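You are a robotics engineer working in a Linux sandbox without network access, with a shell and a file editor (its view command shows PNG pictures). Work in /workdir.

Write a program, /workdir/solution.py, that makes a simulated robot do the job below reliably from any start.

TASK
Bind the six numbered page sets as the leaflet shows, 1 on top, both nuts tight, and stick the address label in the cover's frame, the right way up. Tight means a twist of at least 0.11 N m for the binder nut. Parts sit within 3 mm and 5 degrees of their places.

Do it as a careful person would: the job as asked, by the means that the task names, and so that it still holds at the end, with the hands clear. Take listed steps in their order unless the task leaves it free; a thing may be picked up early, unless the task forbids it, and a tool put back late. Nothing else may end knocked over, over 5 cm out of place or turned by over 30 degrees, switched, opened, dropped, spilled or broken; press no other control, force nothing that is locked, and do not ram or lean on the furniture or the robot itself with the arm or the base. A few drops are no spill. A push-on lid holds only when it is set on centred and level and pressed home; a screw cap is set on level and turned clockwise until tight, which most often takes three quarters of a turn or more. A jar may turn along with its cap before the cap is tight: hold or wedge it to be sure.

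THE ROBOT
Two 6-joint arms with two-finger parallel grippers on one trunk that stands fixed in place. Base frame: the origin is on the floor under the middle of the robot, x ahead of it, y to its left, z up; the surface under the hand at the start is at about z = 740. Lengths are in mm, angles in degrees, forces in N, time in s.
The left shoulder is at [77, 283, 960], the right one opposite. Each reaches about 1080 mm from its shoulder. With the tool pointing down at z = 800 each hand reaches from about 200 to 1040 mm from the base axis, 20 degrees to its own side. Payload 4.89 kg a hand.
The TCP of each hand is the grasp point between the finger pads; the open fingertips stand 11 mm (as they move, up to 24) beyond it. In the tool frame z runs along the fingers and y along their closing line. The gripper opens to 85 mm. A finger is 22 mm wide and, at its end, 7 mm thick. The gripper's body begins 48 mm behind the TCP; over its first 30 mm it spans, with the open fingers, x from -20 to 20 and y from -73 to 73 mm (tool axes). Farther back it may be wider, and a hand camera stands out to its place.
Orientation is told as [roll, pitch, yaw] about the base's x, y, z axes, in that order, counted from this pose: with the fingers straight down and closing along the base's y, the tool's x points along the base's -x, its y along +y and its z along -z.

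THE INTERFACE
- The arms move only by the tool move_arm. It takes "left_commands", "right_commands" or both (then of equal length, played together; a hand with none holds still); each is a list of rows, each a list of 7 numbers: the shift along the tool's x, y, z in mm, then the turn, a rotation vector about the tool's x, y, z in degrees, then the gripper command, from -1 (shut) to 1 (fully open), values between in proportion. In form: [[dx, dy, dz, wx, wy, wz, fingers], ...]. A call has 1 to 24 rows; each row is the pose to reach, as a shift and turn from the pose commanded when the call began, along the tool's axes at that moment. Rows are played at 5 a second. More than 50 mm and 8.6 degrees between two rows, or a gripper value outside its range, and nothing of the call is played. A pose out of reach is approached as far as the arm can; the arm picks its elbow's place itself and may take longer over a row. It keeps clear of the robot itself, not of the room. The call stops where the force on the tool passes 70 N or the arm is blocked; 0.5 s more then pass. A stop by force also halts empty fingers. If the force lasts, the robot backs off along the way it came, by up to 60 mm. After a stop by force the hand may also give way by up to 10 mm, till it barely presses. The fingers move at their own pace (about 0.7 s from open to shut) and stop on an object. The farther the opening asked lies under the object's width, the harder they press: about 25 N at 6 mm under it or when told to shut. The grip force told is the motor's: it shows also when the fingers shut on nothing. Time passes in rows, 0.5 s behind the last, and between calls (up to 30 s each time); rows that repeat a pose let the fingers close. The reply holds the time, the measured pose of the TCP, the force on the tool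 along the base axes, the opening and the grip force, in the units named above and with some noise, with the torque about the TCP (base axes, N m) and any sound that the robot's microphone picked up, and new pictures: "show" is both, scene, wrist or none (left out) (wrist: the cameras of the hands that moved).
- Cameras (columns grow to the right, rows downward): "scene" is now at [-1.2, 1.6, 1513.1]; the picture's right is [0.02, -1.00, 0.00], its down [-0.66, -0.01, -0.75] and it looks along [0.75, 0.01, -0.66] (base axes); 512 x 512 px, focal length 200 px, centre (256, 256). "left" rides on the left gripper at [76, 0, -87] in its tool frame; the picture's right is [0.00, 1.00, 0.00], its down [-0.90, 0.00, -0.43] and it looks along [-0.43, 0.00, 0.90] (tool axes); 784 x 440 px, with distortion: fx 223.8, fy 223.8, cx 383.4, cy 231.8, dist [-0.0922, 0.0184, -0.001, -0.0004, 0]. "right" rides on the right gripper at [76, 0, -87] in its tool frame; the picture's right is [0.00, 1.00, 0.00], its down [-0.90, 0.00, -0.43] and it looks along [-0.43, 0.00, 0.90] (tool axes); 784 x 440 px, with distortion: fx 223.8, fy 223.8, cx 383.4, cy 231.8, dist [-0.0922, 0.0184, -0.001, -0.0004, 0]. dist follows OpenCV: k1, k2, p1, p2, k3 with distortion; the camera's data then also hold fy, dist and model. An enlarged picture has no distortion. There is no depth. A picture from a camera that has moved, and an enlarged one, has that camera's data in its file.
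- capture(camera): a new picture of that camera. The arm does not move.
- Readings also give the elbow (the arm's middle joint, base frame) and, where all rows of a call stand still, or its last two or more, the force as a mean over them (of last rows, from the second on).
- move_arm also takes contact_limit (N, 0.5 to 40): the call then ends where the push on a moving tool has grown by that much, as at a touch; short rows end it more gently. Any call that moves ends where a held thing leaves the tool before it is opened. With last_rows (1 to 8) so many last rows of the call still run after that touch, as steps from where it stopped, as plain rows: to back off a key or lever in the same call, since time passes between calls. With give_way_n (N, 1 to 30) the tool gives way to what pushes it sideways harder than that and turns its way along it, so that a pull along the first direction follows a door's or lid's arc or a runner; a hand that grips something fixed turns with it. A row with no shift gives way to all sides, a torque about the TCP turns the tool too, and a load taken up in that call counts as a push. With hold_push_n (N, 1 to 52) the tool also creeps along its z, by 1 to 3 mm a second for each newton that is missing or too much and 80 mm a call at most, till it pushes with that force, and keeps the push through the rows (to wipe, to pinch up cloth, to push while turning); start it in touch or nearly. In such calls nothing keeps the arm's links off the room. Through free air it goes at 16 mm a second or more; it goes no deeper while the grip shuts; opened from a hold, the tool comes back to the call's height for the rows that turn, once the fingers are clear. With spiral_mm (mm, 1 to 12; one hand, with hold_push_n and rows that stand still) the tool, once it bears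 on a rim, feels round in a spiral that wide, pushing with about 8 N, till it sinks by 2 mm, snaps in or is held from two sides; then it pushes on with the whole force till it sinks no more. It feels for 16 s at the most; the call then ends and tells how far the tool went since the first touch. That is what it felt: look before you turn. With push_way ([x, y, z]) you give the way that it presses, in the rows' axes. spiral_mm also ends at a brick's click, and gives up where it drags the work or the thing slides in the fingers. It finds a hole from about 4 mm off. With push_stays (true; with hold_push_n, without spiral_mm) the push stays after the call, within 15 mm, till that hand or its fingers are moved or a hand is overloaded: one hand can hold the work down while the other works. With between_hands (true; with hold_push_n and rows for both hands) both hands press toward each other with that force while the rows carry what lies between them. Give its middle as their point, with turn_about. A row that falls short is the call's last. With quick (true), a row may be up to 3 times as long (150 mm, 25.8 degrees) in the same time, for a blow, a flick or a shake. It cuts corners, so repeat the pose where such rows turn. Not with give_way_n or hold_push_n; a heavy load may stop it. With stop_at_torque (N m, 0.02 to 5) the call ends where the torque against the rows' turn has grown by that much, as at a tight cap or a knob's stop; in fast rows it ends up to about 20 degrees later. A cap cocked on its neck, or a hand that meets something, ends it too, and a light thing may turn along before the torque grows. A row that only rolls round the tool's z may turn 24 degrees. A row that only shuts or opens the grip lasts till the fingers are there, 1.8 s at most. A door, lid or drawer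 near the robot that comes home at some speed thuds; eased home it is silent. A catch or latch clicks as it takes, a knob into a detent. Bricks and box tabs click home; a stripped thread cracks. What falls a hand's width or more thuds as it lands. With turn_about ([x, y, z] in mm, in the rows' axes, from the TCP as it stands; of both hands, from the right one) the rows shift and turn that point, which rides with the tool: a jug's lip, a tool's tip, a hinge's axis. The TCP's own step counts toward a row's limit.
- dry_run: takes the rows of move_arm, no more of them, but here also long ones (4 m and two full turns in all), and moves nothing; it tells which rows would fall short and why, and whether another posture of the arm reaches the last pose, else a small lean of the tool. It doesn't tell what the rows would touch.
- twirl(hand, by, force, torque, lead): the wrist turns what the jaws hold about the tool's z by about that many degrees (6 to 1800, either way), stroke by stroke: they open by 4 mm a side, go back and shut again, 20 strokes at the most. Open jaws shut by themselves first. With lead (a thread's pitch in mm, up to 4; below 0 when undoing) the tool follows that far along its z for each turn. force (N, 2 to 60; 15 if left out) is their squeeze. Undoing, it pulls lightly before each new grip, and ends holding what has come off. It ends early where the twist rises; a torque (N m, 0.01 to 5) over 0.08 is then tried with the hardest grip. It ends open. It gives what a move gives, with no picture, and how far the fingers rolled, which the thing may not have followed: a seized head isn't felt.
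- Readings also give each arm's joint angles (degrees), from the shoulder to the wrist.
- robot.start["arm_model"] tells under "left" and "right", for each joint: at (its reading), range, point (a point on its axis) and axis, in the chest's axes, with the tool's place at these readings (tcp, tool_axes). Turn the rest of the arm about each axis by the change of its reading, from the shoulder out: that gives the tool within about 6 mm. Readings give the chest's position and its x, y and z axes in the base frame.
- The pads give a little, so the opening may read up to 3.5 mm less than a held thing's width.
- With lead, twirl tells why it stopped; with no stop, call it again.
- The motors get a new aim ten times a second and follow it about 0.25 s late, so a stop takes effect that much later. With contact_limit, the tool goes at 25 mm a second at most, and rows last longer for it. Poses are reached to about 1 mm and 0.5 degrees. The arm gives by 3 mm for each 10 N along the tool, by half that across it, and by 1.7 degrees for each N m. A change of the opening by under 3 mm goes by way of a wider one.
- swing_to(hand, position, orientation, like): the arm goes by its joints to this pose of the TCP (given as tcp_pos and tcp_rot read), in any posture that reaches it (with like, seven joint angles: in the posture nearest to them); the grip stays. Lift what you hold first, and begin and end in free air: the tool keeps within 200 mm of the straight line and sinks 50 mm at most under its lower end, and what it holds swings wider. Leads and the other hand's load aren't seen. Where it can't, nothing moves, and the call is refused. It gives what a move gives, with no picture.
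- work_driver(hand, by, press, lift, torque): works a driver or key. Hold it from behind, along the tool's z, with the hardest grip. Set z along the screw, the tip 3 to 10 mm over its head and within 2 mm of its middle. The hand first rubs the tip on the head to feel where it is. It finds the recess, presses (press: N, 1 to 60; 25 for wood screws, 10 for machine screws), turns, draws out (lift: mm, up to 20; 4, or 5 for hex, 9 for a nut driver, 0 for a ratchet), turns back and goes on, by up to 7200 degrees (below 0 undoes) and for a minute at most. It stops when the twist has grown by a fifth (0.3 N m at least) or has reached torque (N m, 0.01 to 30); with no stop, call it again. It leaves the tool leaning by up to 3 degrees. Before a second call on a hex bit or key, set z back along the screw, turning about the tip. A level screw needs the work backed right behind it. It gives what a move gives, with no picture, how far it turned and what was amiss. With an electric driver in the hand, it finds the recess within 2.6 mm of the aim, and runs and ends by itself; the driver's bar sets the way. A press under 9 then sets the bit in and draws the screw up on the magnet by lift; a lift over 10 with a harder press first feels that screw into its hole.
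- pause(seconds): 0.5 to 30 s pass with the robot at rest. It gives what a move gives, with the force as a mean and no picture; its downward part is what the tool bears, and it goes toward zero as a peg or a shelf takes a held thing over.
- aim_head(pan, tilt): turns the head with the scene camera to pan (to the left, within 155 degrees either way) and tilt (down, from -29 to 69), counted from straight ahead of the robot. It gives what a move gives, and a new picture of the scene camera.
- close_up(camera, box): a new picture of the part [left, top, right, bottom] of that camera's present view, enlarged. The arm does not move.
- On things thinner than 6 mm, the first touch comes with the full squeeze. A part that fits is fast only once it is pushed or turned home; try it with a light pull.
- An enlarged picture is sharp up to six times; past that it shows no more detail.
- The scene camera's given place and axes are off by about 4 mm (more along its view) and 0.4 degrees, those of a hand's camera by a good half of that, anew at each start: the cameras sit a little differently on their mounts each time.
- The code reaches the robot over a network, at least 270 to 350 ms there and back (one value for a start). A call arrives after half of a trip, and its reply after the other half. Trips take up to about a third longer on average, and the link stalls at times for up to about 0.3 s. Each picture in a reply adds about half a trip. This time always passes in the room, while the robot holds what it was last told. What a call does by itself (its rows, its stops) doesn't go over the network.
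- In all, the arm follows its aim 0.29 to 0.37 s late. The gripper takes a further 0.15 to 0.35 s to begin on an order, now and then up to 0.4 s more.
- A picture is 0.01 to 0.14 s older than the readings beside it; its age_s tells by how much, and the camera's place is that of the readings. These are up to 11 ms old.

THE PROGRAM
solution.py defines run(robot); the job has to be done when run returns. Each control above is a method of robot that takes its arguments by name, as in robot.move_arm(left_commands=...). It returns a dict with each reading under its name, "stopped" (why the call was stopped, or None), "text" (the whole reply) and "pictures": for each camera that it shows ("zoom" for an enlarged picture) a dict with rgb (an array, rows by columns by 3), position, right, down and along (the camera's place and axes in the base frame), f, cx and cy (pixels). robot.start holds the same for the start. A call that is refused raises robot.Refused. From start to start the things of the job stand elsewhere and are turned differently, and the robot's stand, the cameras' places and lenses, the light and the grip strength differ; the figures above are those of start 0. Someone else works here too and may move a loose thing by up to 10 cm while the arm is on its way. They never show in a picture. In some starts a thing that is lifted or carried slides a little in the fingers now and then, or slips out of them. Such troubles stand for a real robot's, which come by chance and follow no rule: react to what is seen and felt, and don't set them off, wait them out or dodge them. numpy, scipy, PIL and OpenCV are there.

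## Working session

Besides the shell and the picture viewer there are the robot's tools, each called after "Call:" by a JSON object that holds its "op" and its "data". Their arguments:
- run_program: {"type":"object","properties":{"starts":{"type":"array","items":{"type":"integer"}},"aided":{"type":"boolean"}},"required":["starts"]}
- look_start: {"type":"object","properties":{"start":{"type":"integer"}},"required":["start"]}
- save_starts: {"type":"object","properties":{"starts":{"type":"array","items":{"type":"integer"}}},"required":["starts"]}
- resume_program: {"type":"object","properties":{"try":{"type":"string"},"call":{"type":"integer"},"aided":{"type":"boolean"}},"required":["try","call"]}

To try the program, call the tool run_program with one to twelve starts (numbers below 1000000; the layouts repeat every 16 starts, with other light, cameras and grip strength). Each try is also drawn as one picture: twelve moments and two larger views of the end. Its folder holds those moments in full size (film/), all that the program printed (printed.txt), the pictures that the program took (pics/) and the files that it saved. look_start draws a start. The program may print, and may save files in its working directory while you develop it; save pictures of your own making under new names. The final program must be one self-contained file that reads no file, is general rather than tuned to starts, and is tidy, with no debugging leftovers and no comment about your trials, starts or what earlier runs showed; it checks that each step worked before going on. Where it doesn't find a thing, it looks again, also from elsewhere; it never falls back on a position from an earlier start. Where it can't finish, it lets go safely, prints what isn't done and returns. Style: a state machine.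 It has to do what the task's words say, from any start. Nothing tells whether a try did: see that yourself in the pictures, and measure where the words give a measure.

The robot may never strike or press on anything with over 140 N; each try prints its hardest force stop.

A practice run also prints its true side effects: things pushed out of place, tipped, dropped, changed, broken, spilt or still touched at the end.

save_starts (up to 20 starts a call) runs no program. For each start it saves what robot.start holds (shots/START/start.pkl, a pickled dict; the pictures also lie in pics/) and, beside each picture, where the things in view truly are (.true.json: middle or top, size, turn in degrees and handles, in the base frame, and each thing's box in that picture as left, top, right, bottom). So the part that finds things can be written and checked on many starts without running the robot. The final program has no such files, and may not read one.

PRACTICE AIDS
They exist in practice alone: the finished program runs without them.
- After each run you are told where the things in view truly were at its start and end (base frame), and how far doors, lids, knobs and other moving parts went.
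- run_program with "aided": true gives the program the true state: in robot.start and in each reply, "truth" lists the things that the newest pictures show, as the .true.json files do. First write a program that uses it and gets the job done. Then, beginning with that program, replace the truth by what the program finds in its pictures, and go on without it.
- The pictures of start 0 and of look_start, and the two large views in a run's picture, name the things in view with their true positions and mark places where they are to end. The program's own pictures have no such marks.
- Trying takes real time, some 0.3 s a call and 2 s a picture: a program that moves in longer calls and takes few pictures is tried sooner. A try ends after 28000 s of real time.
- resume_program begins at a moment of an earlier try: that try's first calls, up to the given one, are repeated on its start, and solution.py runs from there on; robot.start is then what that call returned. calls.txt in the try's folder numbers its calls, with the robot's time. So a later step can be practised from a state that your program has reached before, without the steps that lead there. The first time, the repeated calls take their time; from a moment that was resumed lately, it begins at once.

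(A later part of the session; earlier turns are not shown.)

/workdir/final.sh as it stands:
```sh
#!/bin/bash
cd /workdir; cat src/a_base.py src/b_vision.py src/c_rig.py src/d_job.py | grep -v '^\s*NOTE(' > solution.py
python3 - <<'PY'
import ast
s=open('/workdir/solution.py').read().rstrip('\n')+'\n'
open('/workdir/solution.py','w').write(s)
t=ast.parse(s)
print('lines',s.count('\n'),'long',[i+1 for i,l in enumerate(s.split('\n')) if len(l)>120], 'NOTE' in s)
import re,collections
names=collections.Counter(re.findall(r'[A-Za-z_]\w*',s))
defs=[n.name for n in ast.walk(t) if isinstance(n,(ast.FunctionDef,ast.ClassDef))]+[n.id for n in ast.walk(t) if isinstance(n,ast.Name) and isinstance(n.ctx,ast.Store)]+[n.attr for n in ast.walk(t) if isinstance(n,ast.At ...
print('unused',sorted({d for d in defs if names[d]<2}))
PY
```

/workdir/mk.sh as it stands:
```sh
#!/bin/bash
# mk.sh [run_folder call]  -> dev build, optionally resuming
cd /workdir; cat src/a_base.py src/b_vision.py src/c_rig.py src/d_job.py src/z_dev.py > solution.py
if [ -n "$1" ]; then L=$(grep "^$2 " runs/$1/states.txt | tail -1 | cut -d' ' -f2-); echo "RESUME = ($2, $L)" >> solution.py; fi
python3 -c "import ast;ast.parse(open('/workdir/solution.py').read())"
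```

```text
truly, at the end (base frame, mm): red page set middle [805.0, 245.0, 839.0], turned -90.0 degrees; orange page set middle [892.0, 241.0, 867.0], turned -90.0 degrees; yellow page set middle [850.0, -50.0, 811.0], turned -90.0 degrees; green page set middle [850.0, -49.0, 809.0], turned -90.0 degrees; blue page set middle [850.0, -50.0, 807.0], turned -90.0 degrees; purple page set middle [850.0, -51.0, 804.0], turned -90.0 degrees; front cover middle [941.0, 240.0, 846.0], turned -90.0 degrees; address label middle [751.0, -423.0, 815.0], turned -68.0 degrees; clamp bar middle [940.0, -258.0, 744.0], turned -20.0 degrees; binder nut middle [722.0, -149.0, 746.0], turned -34.0 degrees; binder nut middle [788.0, -271.0, 746.0], turned 89.0 degrees
DROP 0 row 1 (array([ -3.,   2., 843.]), -90.0, 92, [760.0, 926.0])
pick_sheet: dropped
DROP 1 row 3 (array([-25.,   0., 871.]), -90.0, 70, [792.0, 949.0])
pick_sheet: dropped
DROP 2 row 4 (array([-52.,   1., 876.]), -93.0, 59, [804.0, 948.0])
pick_sheet: dropped
DROP 4 row 3 (array([-57.,   1., 861.]), -91.0, 39, [808.0, 914.0])
pick_sheet: dropped
retrieve_sheet: the fingers met something over the rack
retrieve_sheet: the fingers met something over the rack
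retrieve_sheet: the fingers met something over the rack
retrieve_sheet: the fingers met something over the rack
retrieve_sheet: the fingers met something over the rack
retrieve_sheet: the fingers met something over the rack
retrieve_sheet: the fingers met something over the rack
retrieve_sheet: the fingers met something over the rack
retrieve_sheet: the fingers met something over the rack
retrieve_sheet: the fingers met something over the rack
retrieve_sheet: the fingers met something over the rack
retrieve_sheet: the fingers met something over the rack
retrieve_sheet: the fingers met something over the rack
retrieve_sheet: the fingers met something over the rack
retrieve_sheet: the fingers met something over the rack
retrieve_sheet: the fingers met something over the rack
retrieve_sheet: the fingers met something over the rack
retrieve_sheet: the fingers met something over the rack
retrieve_sheet: the fingers met something over the rack
retrieve_sheet: the fingers met something over the rack
retrieve_sheet: the fingers met something over the rack
retrieve_sheet: the fingers met something over the rack
retrieve_sheet: no sheet is between the fingers
retrieve_sheet: the fingers met something over the rack
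retrieve_sheet: the fingers met something over the rack
retrieve_sheet: the fingers met something over the rack
retrieve_sheet: the fingers met something over the rack
retrieve_sheet: the fingers met something over the rack
retrieve_sheet: the fingers met something over the rack
Not done: page set 2, page set 1, front cover, clamp bar, nut, nut, label

start 252: the program ran to its end; ended at 1306 s after 550 calls; force stops 0; side effects: none; picture: runs/066_start252/film.png
truly, at the start (base frame, mm): red page set middle [755.0, 340.0, 839.0], turned -90.0 degrees; orange page set middle [857.0, 340.0, 851.0], turned -90.0 degrees; yellow page set middle [687.0, 340.0, 831.0], turned -90.0 degrees; green page set middle [823.0, 340.0, 847.0], turned -90.0 degrees; blue page set middle [721.0, 340.0, 835.0], turned -90.0 degrees; purple page set middle [789.0, 340.0, 843.0], turned -90.0 degrees; front cover middle [891.0, 340.0, 846.0], turned -90.0 degrees; address label middle [876.0, -253.0, 815.0], turned -89.0 degrees; clamp bar middle [752.0, -115.0, 744.0], turned 1.0 degrees; binder nut middle [832.0, -223.0, 746.0], turned 29.0 degrees; binder nut middle [715.0, -287.0, 746.0], turned 124.0 degrees; post binder middle [810.0, 50.0, 818.0], turned -90.0 degrees
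truly, at the end (base frame, mm): red page set middle [751.0, 340.0, 839.0], turned -90.0 degrees; orange page set middle [857.0, 340.0, 851.0], turned -90.0 degrees; yellow page set middle [687.0, 340.0, 831.0], turned -90.0 degrees; green page set middle [810.0, 344.0, 831.0], turned -90.0 degrees; blue page set middle [800.0, 50.0, 807.0], turned -90.0 degrees; purple page set middle [801.0, 50.0, 804.0], turned -90.0 degrees; front cover middle [891.0, 340.0, 846.0], turned -90.0 degrees; address label middle [876.0, -253.0, 815.0], turned -89.0 degrees; clamp bar middle [752.0, -115.0, 744.0], turned 1.0 degrees; binder nut middle [832.0, -223.0, 746.0], turned 29.0 degrees; binder nut middle [715.0, -287.0, 746.0], turned 124.0 degrees
DROP 0 row 4 (array([-14.,  -7., 830.]), -90.0, 98, [748.0, 913.0])
pick_sheet: dropped
DROP 1 row 4 (array([-11.,  -6., 830.]), -90.0, 100, [748.0, 912.0])
pick_sheet: dropped
DROP 2 row 4 (array([-17.,   4., 831.]), -90.0, 92, [748.0, 914.0])
pick_sheet: dropped
pick_sheet: the fingers met something over the rack
pick_sheet: no sheet is between the fingers
pick_sheet: no sheet is between the fingers
pick_sheet: no sheet is between the fingers
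pick_sheet: no sheet is between the fingers
pick_sheet: no sheet is between the fingers
pick_sheet: no sheet is between the fingers
pick_sheet: no sheet is between the fingers
pick_sheet: no sheet is between the fingers
pick_sheet: no sheet is between the fingers
pick_sheet: no sheet is between the fingers
pick_sheet: no sheet is between the fingers
pick_sheet: no sheet is between the fingers
pick_sheet: no sheet is between the fingers
pick_sheet: no sheet is between the fingers
pick_sheet: no sheet is between the fingers
pick_sheet: no sheet is between the fingers
pick_sheet: no sheet is between the fingers
pick_sheet: no sheet is between the fingers
pick_sheet: no sheet is between the fingers
pick_sheet: no sheet is between the fingers
pick_sheet: no sheet is between the fingers
pick_sheet: no sheet is between the fingers
pick_sheet: no sheet is between the fingers
pick_sheet: no sheet is between the fingers
pick_sheet: no sheet is between the fingers
pick_sheet: no sheet is between the fingers
pick_sheet: no sheet is between the fingers
pick_sheet: no sheet is between the fingers
Not done: page set 4, page set 3, page set 2, page set 1, front cover, clamp bar, nut, nut, label

start 253: the program ran to its end; ended at 1151 s after 546 calls; force stops 0; side effects: none; picture: runs/066_start253/film.png
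truly, at the start (base frame, mm): red page set middle [755.0, 290.0, 839.0], turned -90.0 degrees; orange page set middle [857.0, 290.0, 851.0], turned -90.0 degrees; yellow page set middle [687.0, 290.0, 831.0], turned -90.0 degrees; green page set middle [823.0, 290.0, 847.0], turned -90.0 degrees; blue page set middle [721.0, 290.0, 835.0], turned -90.0 degrees; purple page set middle [789.0, 290.0, 843.0], turned -90.0 degrees; front cover middle [891.0, 290.0, 846.0], turned -90.0 degrees; address label middle [786.0, -387.0, 815.0], turned -98.0 degrees; clamp bar middle [656.0, -106.0, 744.0], turned -123.0 degrees; binder nut middle [846.0, -174.0, 746.0], turned -74.0 degrees; binder nut middle [850.0, -261.0, 746.0], turned -40.0 degrees; post binder middle [810.0, 0.0, 818.0], turned -90.0 degrees
truly, at the end (base frame, mm): red page set middle [751.0, 290.0, 839.0], turned -90.0 degrees; orange page set middle [857.0, 290.0, 851.0], turned -90.0 degrees; yellow page set middle [683.0, 290.0, 831.0], turned -90.0 degrees; green page set middle [825.0, 290.0, 871.0], turned -88.0 degrees; blue page set middle [800.0, 0.0, 807.0], turned -90.0 degrees; purple page set middle [800.0, -1.0, 804.0], turned -90.0 degrees; front cover middle [891.0, 290.0, 846.0], turned -90.0 degrees; address label middle [786.0, -387.0, 815.0], turned -98.0 degrees; clamp bar middle [656.0, -106.0, 744.0], turned -123.0 degrees; binder nut middle [846.0, -174.0, 746.0], turned -74.0 degrees; binder nut middle [850.0, -261.0, 746.0], turned -40.0 degrees
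DROP 0 row 4 (array([-32.,   1., 880.]), -91.0, 75, [800.0, 961.0])
pick_sheet: dropped
DROP 1 row 3 (array([-27.,   1., 871.]), -90.0, 71, [792.0, 949.0])
pick_sheet: dropped
DROP 2 row 5 (array([ -2.,   1., 871.]), -88.0, 122, [800.0, 942.0])
pick_sheet: dropped
check_sheet: page set 4 does not lie in its place
check_sheet: page set 4 does not lie in its place
check_sheet: page set 4 does not lie in its place
check_sheet: page set 4 does not lie in its place
check_sheet: page set 4 does not lie in its place
check_sheet: page set 4 does not lie in its place
check_sheet: page set 4 does not lie in its place
check_sheet: page set 4 does not lie in its place
check_sheet: page set 4 does not lie in its place
check_sheet: page set 4 does not lie in its place
check_sheet: page set 4 does not lie in its place
check_sheet: page set 4 does not lie in its place
check_sheet: page set 4 does not lie in its place
check_sheet: page set 4 does not lie in its place
check_sheet: page set 4 does not lie in its place
check_sheet: page set 4 does not lie in its place
check_sheet: page set 4 does not lie in its place
check_sheet: page set 4 does not lie in its place
check_sheet: page set 4 does not lie in its place
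check_sheet: page set 4 does not lie in its place
check_sheet: page set 4 does not lie in its place
check_sheet: page set 4 does not lie in its place
check_sheet: page set 4 does not lie in its place
check_sheet: page set 4 does not lie in its place
check_sheet: page set 4 does not lie in its place
check_sheet: page set 4 does not lie in its place
check_sheet: page set 4 does not lie in its place
check_sheet: page set 4 does not lie in its place
check_sheet: page set 4 does not lie in its place
Not done: page set 4, page set 3, page set 2, page set 1, front cover, clamp bar, nut, nut, label

start 254: the program ran to its end; ended at 1052 s after 478 calls; force stops 0; side effects: none; picture: runs/066_start254/film.png
truly, at the start (base frame, mm): red page set middle [805.0, 190.0, 839.0], turned -90.0 degrees; orange page set middle [907.0, 190.0, 851.0], turned -90.0 degrees; yellow page set middle [737.0, 190.0, 831.0], turned -90.0 degrees; green page set middle [873.0, 190.0, 847.0], turned -90.0 degrees; blue page set middle [771.0, 190.0, 835.0], turned -90.0 degrees; purple page set middle [839.0, 190.0, 843.0], turned -90.0 degrees; front cover middle [941.0, 190.0, 846.0], turned -90.0 degrees; address label middle [724.0, -498.0, 815.0], turned -78.0 degrees; clamp bar middle [945.0, -340.0, 744.0], turned 67.0 degrees; binder nut middle [702.0, -345.0, 746.0], turned 89.0 degrees; binder nut middle [806.0, -264.0, 746.0], turned -93.0 degrees; label feeder middle [771.0, -488.0, 777.0], turned -78.0 degrees; post binder middle [860.0, -100.0, 818.0], turned -90.0 degrees
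truly, at the end (base frame, mm): red page set middle [803.0, 190.0, 839.0], turned -90.0 degrees; orange page set middle [907.0, 190.0, 851.0], turned -90.0 degrees; yellow page set middle [737.0, 190.0, 831.0], turned -90.0 degrees; green page set middle [873.0, 190.0, 847.0], turned -90.0 degrees; blue page set middle [771.0, 190.0, 835.0], turned -90.0 degrees; purple page set middle [814.0, 186.0, 831.0], turned -89.0 degrees; front cover middle [941.0, 190.0, 846.0], turned -90.0 degrees; address label middle [724.0, -498.0, 815.0], turned -78.0 degrees; clamp bar middle [945.0, -340.0, 744.0], turned 67.0 degrees; binder nut middle [702.0, -345.0, 746.0], turned 89.0 degrees; binder nut middle [806.0, -264.0, 746.0], turned -93.0 degrees
DROP 0 row 4 (array([-29.,  -4., 831.]), -89.0, 85, [748.0, 914.0])
pick_sheet: dropped
check_sheet: page set 6 does not lie in its place
check_sheet: page set 6 does not lie in its place
check_sheet: page set 6 does not lie in its place
check_sheet: page set 6 does not lie in its place
check_sheet: page set 6 does not lie in its place
check_sheet: page set 6 does not lie in its place
check_sheet: page set 6 does not lie in its place
check_sheet: page set 6 does not lie in its place
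check_sheet: page set 6 does not lie in its place
check_sheet: page set 6 does not lie in its place
check_sheet: page set 6 does not lie in its place
check_sheet: page set 6 does not lie in its place
check_sheet: page set 6 does not lie in its place
check_sheet: page set 6 does not lie in its place
check_sheet: page set 6 does not lie in its place
check_sheet: page set 6 does not lie in its place
check_sheet: page set 6 does not lie in its place
check_sheet: page set 6 does not lie in its place
check_sheet: page set 6 does not lie in its place
check_sheet: page set 6 does not lie in its place
check_sheet: page set 6 does not lie in its place
check_sheet: page set 6 does not lie in its place
check_sheet: page set 6 does not lie in its place
check_sheet: page set 6 does not lie in its place
check_sheet: page set 6 does not lie in its place
check_sheet: page set 6 does not lie in its place
check_sheet: page set 6 does not lie in its place
check_sheet: page set 6 does not lie in its place
check_sheet: page set 6 does not lie in its place
Not done: page set 6, page set 5, page set 4, page set 3, page set 2, page set 1, front cover, clamp bar, nut, nut, label

start 255: the program ran to its end; ended at 1141 s after 546 calls; force stops 0; side effects: none; picture: runs/066_start255/film.png
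truly, at the start (base frame, mm): red page set middle [755.0, 190.0, 839.0], turned -90.0 degrees; orange page set middle [857.0, 190.0, 851.0], turned -90.0 degrees; yellow page set middle [687.0, 190.0, 831.0], turned -90.0 degrees; green page set middle [823.0, 190.0, 847.0], turned -90.0 degrees; blue page set middle [721.0, 190.0, 835.0], turned -90.0 degrees; purple page set middle [789.0, 190.0, 843.0], turned -90.0 degrees; front cover middle [891.0, 190.0, 846.0], turned -90.0 degrees; address label middle [846.0, -418.0, 815.0], turned -75.0 degrees; clamp bar middle [707.0, -574.0, 744.0], turned -107.0 degrees; binder nut middle [771.0, -440.0, 746.0], turned -177.0 degrees; binder nut middle [771.0, -379.0, 746.0], turned 120.0 degrees; post binder middle [810.0, -100.0, 818.0], turned -90.0 degrees
truly, at the end (base frame, mm): red page set middle [751.0, 190.0, 839.0], turned -90.0 degrees; orange page set middle [857.0, 190.0, 851.0], turned -90.0 degrees; yellow page set middle [683.0, 190.0, 831.0], turned -90.0 degrees; green page set middle [840.0, 187.0, 882.0], turned -88.0 degrees; blue page set middle [800.0, -100.0, 807.0], turned -90.0 degrees; purple page set middle [800.0, -100.0, 804.0], turned -90.0 degrees; front cover middle [891.0, 190.0, 846.0], turned -90.0 degrees; address label middle [846.0, -418.0, 815.0], turned -75.0 degrees; clamp bar middle [707.0, -574.0, 744.0], turned -107.0 degrees; binder nut middle [771.0, -440.0, 746.0], turned -177.0 degrees; binder nut middle [771.0, -379.0, 746.0], turned 120.0 degrees
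DROP 0 row 2 (array([-27.,   0., 878.]), -92.0, 69, [800.0, 956.0])
pick_sheet: dropped
DROP 1 row 2 (array([-26.,  -1., 871.]), -90.0, 71, [792.0, 950.0])
pick_sheet: dropped
DROP 2 row 3 (array([ 14.,  -2., 882.]), -88.0, 111, [804.0, 960.0])
pick_sheet: dropped
check_sheet: page set 4 does not lie in its place
check_sheet: page set 4 does not lie in its place
check_sheet: page set 4 does not lie in its place
check_sheet: page set 4 does not lie in its place
check_sheet: page set 4 does not lie in its place
check_sheet: page set 4 does not lie in its place
check_sheet: page set 4 does not lie in its place
check_sheet: page set 4 does not lie in its place
check_sheet: page set 4 does not lie in its place
check_sheet: page set 4 does not lie in its place
check_sheet: page set 4 does not lie in its place
check_sheet: page set 4 does not lie in its place
check_sheet: page set 4 does not lie in its place
check_sheet: page set 4 does not lie in its place
check_sheet: page set 4 does not lie in its place
check_sheet: page set 4 does not lie in its place
check_sheet: page set 4 does not lie in its place
check_sheet: page set 4 does not lie in its place
check_sheet: page set 4 does not lie in its place
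check_sheet: page set 4 does not lie in its place
check_sheet: page set 4 does not lie in its place
check_sheet: page set 4 does not lie in its place
check_sheet: page set 4 does not lie in its place
check_sheet: page set 4 does not lie in its place
check_sheet: page set 4 does not lie in its place
check_sheet: page set 4 does not lie in its place
check_sheet: page set 4 does not lie in its place
check_sheet: page set 4 does not lie in its place
check_sheet: page set 4 does not lie in its place
Not done: page set 4, page set 3, page set 2, page set 1, front cover, clamp bar, nut, nut, label

start 257: the program ran to its end; ended at 1050 s after 478 calls; force stops 0; side effects: none; picture: runs/066_start257/film.png
truly, at the start (base frame, mm): red page set middle [805.0, 390.0, 839.0], turned -90.0 degrees; orange page set middle [907.0, 390.0, 851.0], turned -90.0 degrees; yellow page set middle [737.0, 390.0, 831.0], turned -90.0 degrees; green page set middle [873.0, 390.0, 847.0], turned -90.0 degrees; blue page set middle [771.0, 390.0, 835.0], turned -90.0 degrees; purple page set middle [839.0, 390.0, 843.0], turned -90.0 degrees; front cover middle [941.0, 390.0, 846.0], turned -90.0 degrees; address label middle [835.0, -320.0, 815.0], turned -69.0 degrees; clamp bar middle [1001.0, 57.0, 744.0], turned 109.0 degrees; binder nut middle [751.0, -171.0, 746.0], turned -49.0 degrees; binder nut middle [740.0, -16.0, 746.0], turned -126.0 degrees; post binder middle [860.0, 100.0, 818.0], turned -90.0 degrees
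truly, at the end (base frame, mm): red page set middle [801.0, 390.0, 839.0], turned -90.0 degrees; orange page set middle [907.0, 390.0, 851.0], turned -90.0 degrees; yellow page set middle [737.0, 390.0, 831.0], turned -90.0 degrees; green page set middle [873.0, 390.0, 847.0], turned -90.0 degrees; blue page set middle [771.0, 390.0, 835.0], turned -90.0 degrees; purple page set middle [848.0, 403.0, 872.0], turned -92.0 degrees; front cover middle [941.0, 390.0, 846.0], turned -90.0 degrees; address label middle [835.0, -320.0, 815.0], turned -69.0 degrees; clamp bar middle [1001.0, 57.0, 744.0], turned 109.0 degrees; binder nut middle [751.0, -171.0, 746.0], turned -49.0 degrees; binder nut middle [740.0, -16.0, 746.0], turned -126.0 degrees
DROP 0 row 5 (array([  5.,  13., 872.]), -92.0, 115, [796.0, 948.0])
pick_sheet: dropped
check_sheet: page set 6 does not lie in its place
check_sheet: page set 6 does not lie in its place
check_sheet: page set 6 does not lie in its place
check_sheet: page set 6 does not lie in its place
check_sheet: page set 6 does not lie in its place
check_sheet: page set 6 does not lie in its place
check_sheet: page set 6 does not lie in its place
check_sheet: page set 6 does not lie in its place
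check_sheet: page set 6 does not lie in its place
check_sheet: page set 6 does not lie in its place
check_sheet: page set 6 does not lie in its place
check_sheet: page set 6 does not lie in its place
check_sheet: page set 6 does not lie in its place
check_sheet: page set 6 does not lie in its place
check_sheet: page set 6 does not lie in its place
check_sheet: page set 6 does not lie in its place
check_sheet: page set 6 does not lie in its place
check_sheet: page set 6 does not lie in its place
check_sheet: page set 6 does not lie in its place
check_sheet: page set 6 does not lie in its place
check_sheet: page set 6 does not lie in its place
check_sheet: page set 6 does not lie in its place
check_sheet: page set 6 does not lie in its place
check_sheet: page set 6 does not lie in its place
check_sheet: page set 6 does not lie in its place
check_sheet: page set 6 does not lie in its place
check_sheet: page set 6 does not lie in its place
check_sheet: page set 6 does not lie in its place
check_sheet: page set 6 does not lie in its place
Not done: page set 6, page set 5, page set 4, page set 3, page set 2, page set 1, front cover, clamp bar, nut, nut, label

start 1029: the program ran to its end; ended at 1013 s after 478 calls; force stops 0; side effects: none; picture: runs/066_start1029/film.png
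truly, at the start (base frame, mm): red page set middle [755.0, 290.0, 839.0], turned -90.0 degrees; orange page set middle [857.0, 290.0, 851.0], turned -90.0 degrees; yellow page set middle [687.0, 290.0, 831.0], turned -90.0 degrees; green page set middle [823.0, 290.0, 847.0], turned -90.0 degrees; blue page set middle [721.0, 290.0, 835.0], turned -90.0 degrees; purple page set middle [789.0, 290.0, 843.0], turned -90.0 degrees; front cover middle [891.0, 290.0, 846.0], turned -90.0 degrees; address label middle [889.0, -350.0, 815.0], turned -112.0 degrees; clamp bar middle [840.0, -222.0, 744.0], turned -5.0 degrees; binder nut middle [714.0, -103.0, 746.0], turned -109.0 degrees; binder nut middle [653.0, -236.0, 746.0], turned 125.0 degrees; post binder middle [810.0, 0.0, 818.0], turned -90.0 degrees
truly, at the end (base frame, mm): red page set middle [755.0, 290.0, 839.0], turned -90.0 degrees; orange page set middle [857.0, 290.0, 851.0], turned -90.0 degrees; yellow page set middle [687.0, 290.0, 831.0], turned -90.0 degrees; green page set middle [823.0, 290.0, 847.0], turned -90.0 degrees; blue page set middle [721.0, 290.0, 835.0], turned -90.0 degrees; purple page set middle [808.0, 290.0, 879.0], turned -90.0 degrees; front cover middle [891.0, 290.0, 846.0], turned -90.0 degrees; address label middle [889.0, -350.0, 815.0], turned -112.0 degrees; clamp bar middle [840.0, -222.0, 744.0], turned -5.0 degrees; binder nut middle [714.0, -103.0, 746.0], turned -109.0 degrees; binder nut middle [653.0, -236.0, 746.0], turned 125.0 degrees
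DROP 0 row 3 (array([ 15.,   1., 879.]), -90.0, 108, [800.0, 959.0])
pick_sheet: dropped
check_sheet: page set 6 does not lie in its place
check_sheet: page set 6 does not lie in its place
check_sheet: page set 6 does not lie in its place
check_sheet: page set 6 does not lie in its place
check_sheet: page set 6 does not lie in its place
check_sheet: page set 6 does not lie in its place
check_sheet: page set 6 does not lie in its place
check_sheet: page set 6 does not lie in its place
check_sheet: page set 6 does not lie in its place
check_sheet: page set 6 does not lie in its place
check_sheet: page set 6 does not lie in its place
check_sheet: page set 6 does not lie in its place
check_sheet: page set 6 does not lie in its place
check_sheet: page set 6 does not lie in its place
check_sheet: page set 6 does not lie in its place
check_sheet: page set 6 does not lie in its place
check_sheet: page set 6 does not lie in its place
check_sheet: page set 6 does not lie in its place
check_sheet: page set 6 does not lie in its place
check_sheet: page set 6 does not lie in its place
check_sheet: page set 6 does not lie in its place
check_sheet: page set 6 does not lie in its place
check_sheet: page set 6 does not lie in its place
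check_sheet: page set 6 does not lie in its place
check_sheet: page set 6 does not lie in its place
check_sheet: page set 6 does not lie in its place
check_sheet: page set 6 does not lie in its place
check_sheet: page set 6 does not lie in its place
check_sheet: page set 6 does not lie in its place
Not done: page set 6, page set 5, page set 4, page set 3, page set 2, page set 1, front cover, clamp bar, nut, nut, label

start 1074: the program ran to its end; ended at 1050 s after 512 calls; force stops 0; side effects: none; picture: runs/066_start1074/film.png
truly, at the start (base frame, mm): red page set middle [755.0, 340.0, 839.0], turned -90.0 degrees; orange page set middle [857.0, 340.0, 851.0], turned -90.0 degrees; yellow page set middle [687.0, 340.0, 831.0], turned -90.0 degrees; green page set middle [823.0, 340.0, 847.0], turned -90.0 degrees; blue page set middle [721.0, 340.0, 835.0], turned -90.0 degrees; purple page set middle [789.0, 340.0, 843.0], turned -90.0 degrees; front cover middle [891.0, 340.0, 846.0], turned -90.0 degrees; address label middle [856.0, -332.0, 815.0], turned -94.0 degrees; clamp bar middle [688.0, 8.0, 744.0], turned -98.0 degrees; binder nut middle [933.0, -110.0, 746.0], turned -97.0 degrees; binder nut middle [792.0, -148.0, 746.0], turned 69.0 degrees
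truly, at the end (base frame, mm): red page set middle [754.0, 340.0, 839.0], turned -90.0 degrees; orange page set middle [857.0, 340.0, 851.0], turned -90.0 degrees; yellow page set middle [684.0, 340.0, 831.0], turned -90.0 degrees; green page set middle [823.0, 340.0, 847.0], turned -90.0 degrees; blue page set middle [695.0, 331.0, 831.0], turned -91.0 degrees; purple page set middle [800.0, 50.0, 804.0], turned -90.0 degrees; front cover middle [891.0, 340.0, 846.0], turned -90.0 degrees; address label middle [856.0, -332.0, 815.0], turned -94.0 degrees; clamp bar middle [688.0, 8.0, 744.0], turned -98.0 degrees; binder nut middle [933.0, -110.0, 746.0], turned -97.0 degrees; binder nut middle [792.0, -148.0, 746.0], turned 69.0 degrees
DROP 0 row 3 (array([-28.,   2., 878.]), -92.0, 69, [800.0, 956.0])
pick_sheet: dropped
DROP 1 row 4 (array([-30.,  -9., 831.]), -91.0, 84, [748.0, 913.0])
pick_sheet: dropped
check_sheet: page set 5 does not lie in its place
check_sheet: page set 5 does not lie in its place
check_sheet: page set 5 does not lie in its place
check_sheet: page set 5 does not lie in its place
check_sheet: page set 5 does not lie in its place
check_sheet: page set 5 does not lie in its place
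check_sheet: page set 5 does not lie in its place
check_sheet: page set 5 does not lie in its place
check_sheet: page set 5 does not lie in its place
check_sheet: page set 5 does not lie in its place
check_sheet: page set 5 does not lie in its place
check_sheet: page set 5 does not lie in its place
check_sheet: page set 5 does not lie in its place
check_sheet: page set 5 does not lie in its place
check_sheet: page set 5 does not lie in its place
check_sheet: page set 5 does not lie in its place
check_sheet: page set 5 does not lie in its place
check_sheet: page set 5 does not lie in its place
check_sheet: page set 5 does not lie in its place
check_sheet: page set 5 does not lie in its place
check_sheet: page set 5 does not lie in its place
check_sheet: page set 5 does not lie in its place
check_sheet: page set 5 does not lie in its place
check_sheet: page set 5 does not lie in its place
check_sheet: page set 5 does not lie in its place
check_sheet: page set 5 does not lie in its place
check_sheet: page set 5 does not lie in its place
check_sheet: page set 5 does not lie in its place
check_sheet: page set 5 does not lie in its place
Not done: page set 5, page set 4, page set 3, page set 2, page set 1, front cover, clamp bar, nut, nut, label

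start 1080: the program ran to its end; ended at 1412 s after 610 calls; force stops 0; side effects: none; picture: runs/066_start1080/film.png
truly, at the start (base frame, mm): red page set middle [755.0, 340.0, 839.0], turned -90.0 degrees; orange page set middle [857.0, 340.0, 851.0], turned -90.0 degrees; yellow page set middle [687.0, 340.0, 831.0], turned -90.0 degrees; green page set middle [823.0, 340.0, 847.0], turned -90.0 degrees; blue page set middle [721.0, 340.0, 835.0], turned -90.0 degrees; purple page set middle [789.0, 340.0, 843.0], turned -90.0 degrees; front cover middle [891.0, 340.0, 846.0], turned -90.0 degrees; address label middle [851.0, -256.0, 815.0], turned -104.0 degrees; clamp bar middle [682.0, -250.0, 744.0], turned -51.0 degrees; binder nut middle [889.0, -137.0, 746.0], turned -102.0 degrees; binder nut middle [722.0, -109.0, 746.0], turned 57.0 degrees; post binder middle [810.0, 50.0, 818.0], turned -90.0 degrees
truly, at the end (base frame, mm): red page set middle [751.0, 340.0, 839.0], turned -90.0 degrees; orange page set middle [845.0, 338.0, 830.0], turned -90.0 degrees; yellow page set middle [799.0, 49.0, 811.0], turned -90.0 degrees; green page set middle [798.0, 49.0, 809.0], turned -90.0 degrees; blue page set middle [799.0, 48.0, 807.0], turned -90.0 degrees; purple page set middle [799.0, 49.0, 804.0], turned -90.0 degrees; front cover middle [891.0, 340.0, 846.0], turned -90.0 degrees; address label middle [851.0, -256.0, 815.0], turned -104.0 degrees; clamp bar middle [682.0, -250.0, 744.0], turned -51.0 degrees; binder nut middle [722.0, -109.0, 746.0], turned 57.0 degrees
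DROP 0 row 1 (array([ -4.,  -1., 843.]), -90.0, 90, [760.0, 926.0])
pick_sheet: dropped
DROP 1 row 2 (array([-26.,  -1., 871.]), -90.0, 72, [792.0, 950.0])
pick_sheet: dropped
DROP 2 row 4 (array([-51.,  -1., 876.]), -93.0, 60, [804.0, 949.0])
pick_sheet: dropped
DROP 4 row 4 (array([-14.,  -2., 830.]), -90.0, 97, [748.0, 913.0])
pick_sheet: dropped
pick_sheet: no sheet is between the fingers
pick_sheet: no sheet is between the fingers
pick_sheet: no sheet is between the fingers
pick_sheet: no sheet is between the fingers
pick_sheet: no sheet is between the fingers
pick_sheet: no sheet is between the fingers
pick_sheet: no sheet is between the fingers
pick_sheet: no sheet is between the fingers
pick_sheet: no sheet is between the fingers
pick_sheet: no sheet is between the fingers
pick_sheet: no sheet is between the fingers
pick_sheet: no sheet is between the fingers
pick_sheet: no sheet is between the fingers
pick_sheet: no sheet is between the fingers
pick_sheet: no sheet is between the fingers
pick_sheet: no sheet is between the fingers
pick_sheet: no sheet is between the fingers
pick_sheet: no sheet is between the fingers
pick_sheet: no sheet is between the fingers
pick_sheet: no sheet is between the fingers
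pick_sheet: no sheet is between the fingers
pick_sheet: no sheet is between the fingers
pick_sheet: no sheet is between the fingers
pick_sheet: no sheet is between the fingers
pick_sheet: no sheet is between the fingers
pick_sheet: no sheet is between the fingers
pick_sheet: no sheet is between the fingers
pick_sheet: no sheet is between the fingers
pick_sheet: no sheet is between the fingers
Not done: page set 2, page set 1, front cover, clamp bar, nut, nut, label
```

```bash
cd /workdir; ls runs | cut -d_ -f1 | uniq -c | tr '\n' ' '; echo; for f in runs/0[0-5]*/printed.txt; do d=$(dirname $f); if grep -q -E "^(pick_sheet|thread_sheet|check_sheet)" $f; then echo "$d: $(grep -E '^(pick_sheet|thread_sheet|check_sheet)' $f | cut -c1-130 | uniq -c | head -3 | tr '\n' '|')"; fi; done; grep -h "# perch" runs/066*/log.txt | cut -c1-60 | awk '{printf "%s %s %s %s | %s\n",$3,$4,$5,$6,$8}' | sort -u -k2,4 | head -50
```

```text
      1 002       1 003       1 004       1 005       4 006       1 007       1 008       1 009       1 010       1 011       1 012       1 013       4 014       6 015       4 016       4 017       4 018       3 019       3 020       1 021       1 022       1 023       8 024       8 025       4 026       1 027       3 028       1 029       5 030       1 031       2 032       1 033       6 034       6 035      12 036      12 037       1 038      12 039       3 040       6 041      12 042       9 043       6 044       8 045       8 046       8 047      12 048      10 049       6 050      12 051      12 052       2 053       1 054       1 055       8 056       6 057      10 058      12 059      12 065      12 066 
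runs/028_start10:       1 thread_sheet: stopped in row 6 (left hand): the arm was blocked (forearm on something outside); the commanded pose is now the meas|
runs/028_start14:       1 thread_sheet: stopped in row 4 (left hand): the arm was blocked (forearm on something outside); the commanded pose is now the meas|
runs/030_start0:       1 thread_sheet: the holes do not go over the posts|
runs/034_start3:       1 thread_sheet: the left arm fell short|
runs/035_start14:       1 pick_sheet: stopped in row 7 (left hand): the held thing left the tool; the commanded pose is now the measured one|
runs/035_start5:       1 pick_sheet: stopped in row 7 (left hand): the held thing left the tool; the commanded pose is now the measured one|
runs/037_start25:       1 pick_sheet: stopped in row 8 (left hand): the held thing left the tool; the commanded pose is now the measured one|
runs/037_start5:       1 pick_sheet: stopped in row 8 (left hand): the held thing left the tool; the commanded pose is now the measured one|
runs/039_start49:       1 pick_sheet: stopped in row 8 (left hand): the held thing left the tool; the commanded pose is now the measured one|      1 pick_sheet: the fingers met something over the rack|
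runs/039_start65:       1 thread_sheet: the sheet's holes are not in sight|      3 thread_sheet: the part in hand met something|
runs/039_start73:       1 thread_sheet: the sheet's holes are not in sight|
runs/040_start12:       1 pick_sheet: the nut has been moved|
runs/041_start65:       1 pick_sheet: stopped in row 7 (left hand): the held thing left the tool; the commanded pose is now the measured one|
runs/044_start114:       1 pick_sheet: the nut is not between the fingers|
runs/044_start118:       1 pick_sheet: the nut is not to be found|
runs/044_start121:       1 pick_sheet: the nut is not to be found|
runs/044_start125:       1 pick_sheet: the nut is not to be found|
runs/044_start127:       1 pick_sheet: the nut is not to be found|
runs/047_start49:       1 pick_sheet: the left arm fell short|
runs/048_start202:       1 pick_sheet: stopped in row 9 (left hand): the held thing left the tool; the commanded pose is now the measured one|
runs/048_start208:       1 pick_sheet: stopped in row 8 (left hand): the held thing left the tool; the commanded pose is now the measured one|
runs/050_start212:       1 pick_sheet: emulated drop at row 2|      5 pick_sheet: no sheet is between the fingers|
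runs/050_start213:       1 pick_sheet: emulated drop at row 2|      5 pick_sheet: the fingers met something over the rack|
runs/050_start214:       2 pick_sheet: emulated drop at row 1|      2 pick_sheet: emulated drop at row 2|      5 check_sheet: page set 3 does not lie in its place|
runs/050_start215:       1 pick_sheet: emulated drop at row 1|      1 pick_sheet: emulated drop at row 2|      1 check_sheet: page set 5 does not lie in its place|
runs/050_start218:       1 pick_sheet: emulated drop at row 2|      5 check_sheet: page set 6 does not lie in its place|
runs/050_start225:       1 pick_sheet: emulated drop at row 2|      5 pick_sheet: no sheet is between the fingers|
runs/052_start250:       1 pick_sheet: stopped in row 7 (left hand): the held thing left the tool; the commanded pose is now the measured one|
runs/052_start251:       1 pick_sheet: stopped in row 7 (left hand): the held thing left the tool; the commanded pose is now the measured one|
runs/053_start250:       1 pick_sheet: stopped in row 8 (left hand): the held thing left the tool; the commanded pose is now the measured one|
runs/056_start251:       1 pick_sheet: stopped in row 8 (left hand): the held thing left the tool; the commanded pose is now the measured one|
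runs/058_start250:       1 pick_sheet: stopped in row 8 (left hand): the held thing left the tool; the commanded pose is now the measured one|
runs/058_start251:       1 pick_sheet: stopped in row 7 (left hand): the held thing left the tool; the commanded pose is now the measured one|
runs/058_start259:       3 pick_sheet: stopped in row 8 (left hand): the held thing left the tool; the commanded pose is now the measured one|      1 pick_sheet: stopped in row 7 (left hand): the held thing left the tool; the commanded pose is now the measured one|      1 pick_sheet: stopped in row 8 (left hand): the held thing left the tool; the commanded pose is now the measured one|
runs/059_start262:       1 pick_sheet: stopped in row 9 (left hand): the held thing left the tool; the commanded pose is now the measured one|
runs/059_start263:      10 check_sheet: page set 6 does not lie in its place|
runs/059_start270:       1 pick_sheet: stopped in row 9 (left hand): the held thing left the tool; the commanded pose is now the measured one|      5 pick_sheet: no sheet is between the fingers|      1 check_sheet: page set 5 does not lie in its place|
0.057 -12.0 40.0 42 | 0.026
0.111 -34.0 0 -2.0 | 0.1
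0.005 -34.0 0 0.0 | 0.004
0.03 -4.0 40.0 10 | 0.005
0.202 -4.0 40.0 12 | 0.121
0.314 -4.0 40.0 16 | 0.143
0.052 -4.0 40.0 22 | 0.013
0.273 -8.0 40.0 14 | 0.125
0.186 -8.0 40.0 28 | 0.067
0.215 -8.0 40.0 30 | 0.058
0.098 0 0 0.0 | 0.07
0.031 0.0 40.0 12 | 0.006
0.318 0.0 40.0 18 | 0.103
0.083 0.0 40.0 56 | 0.053
0.026 12.0 40.0 10 | 0.011
0.099 12.0 40.0 12 | 0.099
0.111 12.0 40.0 14 | 0.098
0.197 12.0 40.0 18 | 0.169
0.367 12.0 40.0 52 | 0.123
0.374 12.0 40.0 54 | 0.12
0.037 4.0 40.0 10 | 0.006
0.03 4.0 40.0 14 | 0.006
0.41 4.0 40.0 18 | 0.146
0.392 4.0 40.0 20 | 0.174
0.377 4.0 40.0 48 | 0.131
0.112 8.0 40.0 12 | 0.103
0.031 8.0 40.0 16 | 0.005
0.02 8.0 40.0 36 | 0.009
0.02 8.0 40.0 38 | 0.005
0.369 8.0 40.0 50 | 0.125
0.713 8.0 40.0 52 | 0.114
```

```bash
cd /workdir; ./final.sh; ./mk.sh
```

```text
lines 1744 long [] False
unused ['__matmul__']
```

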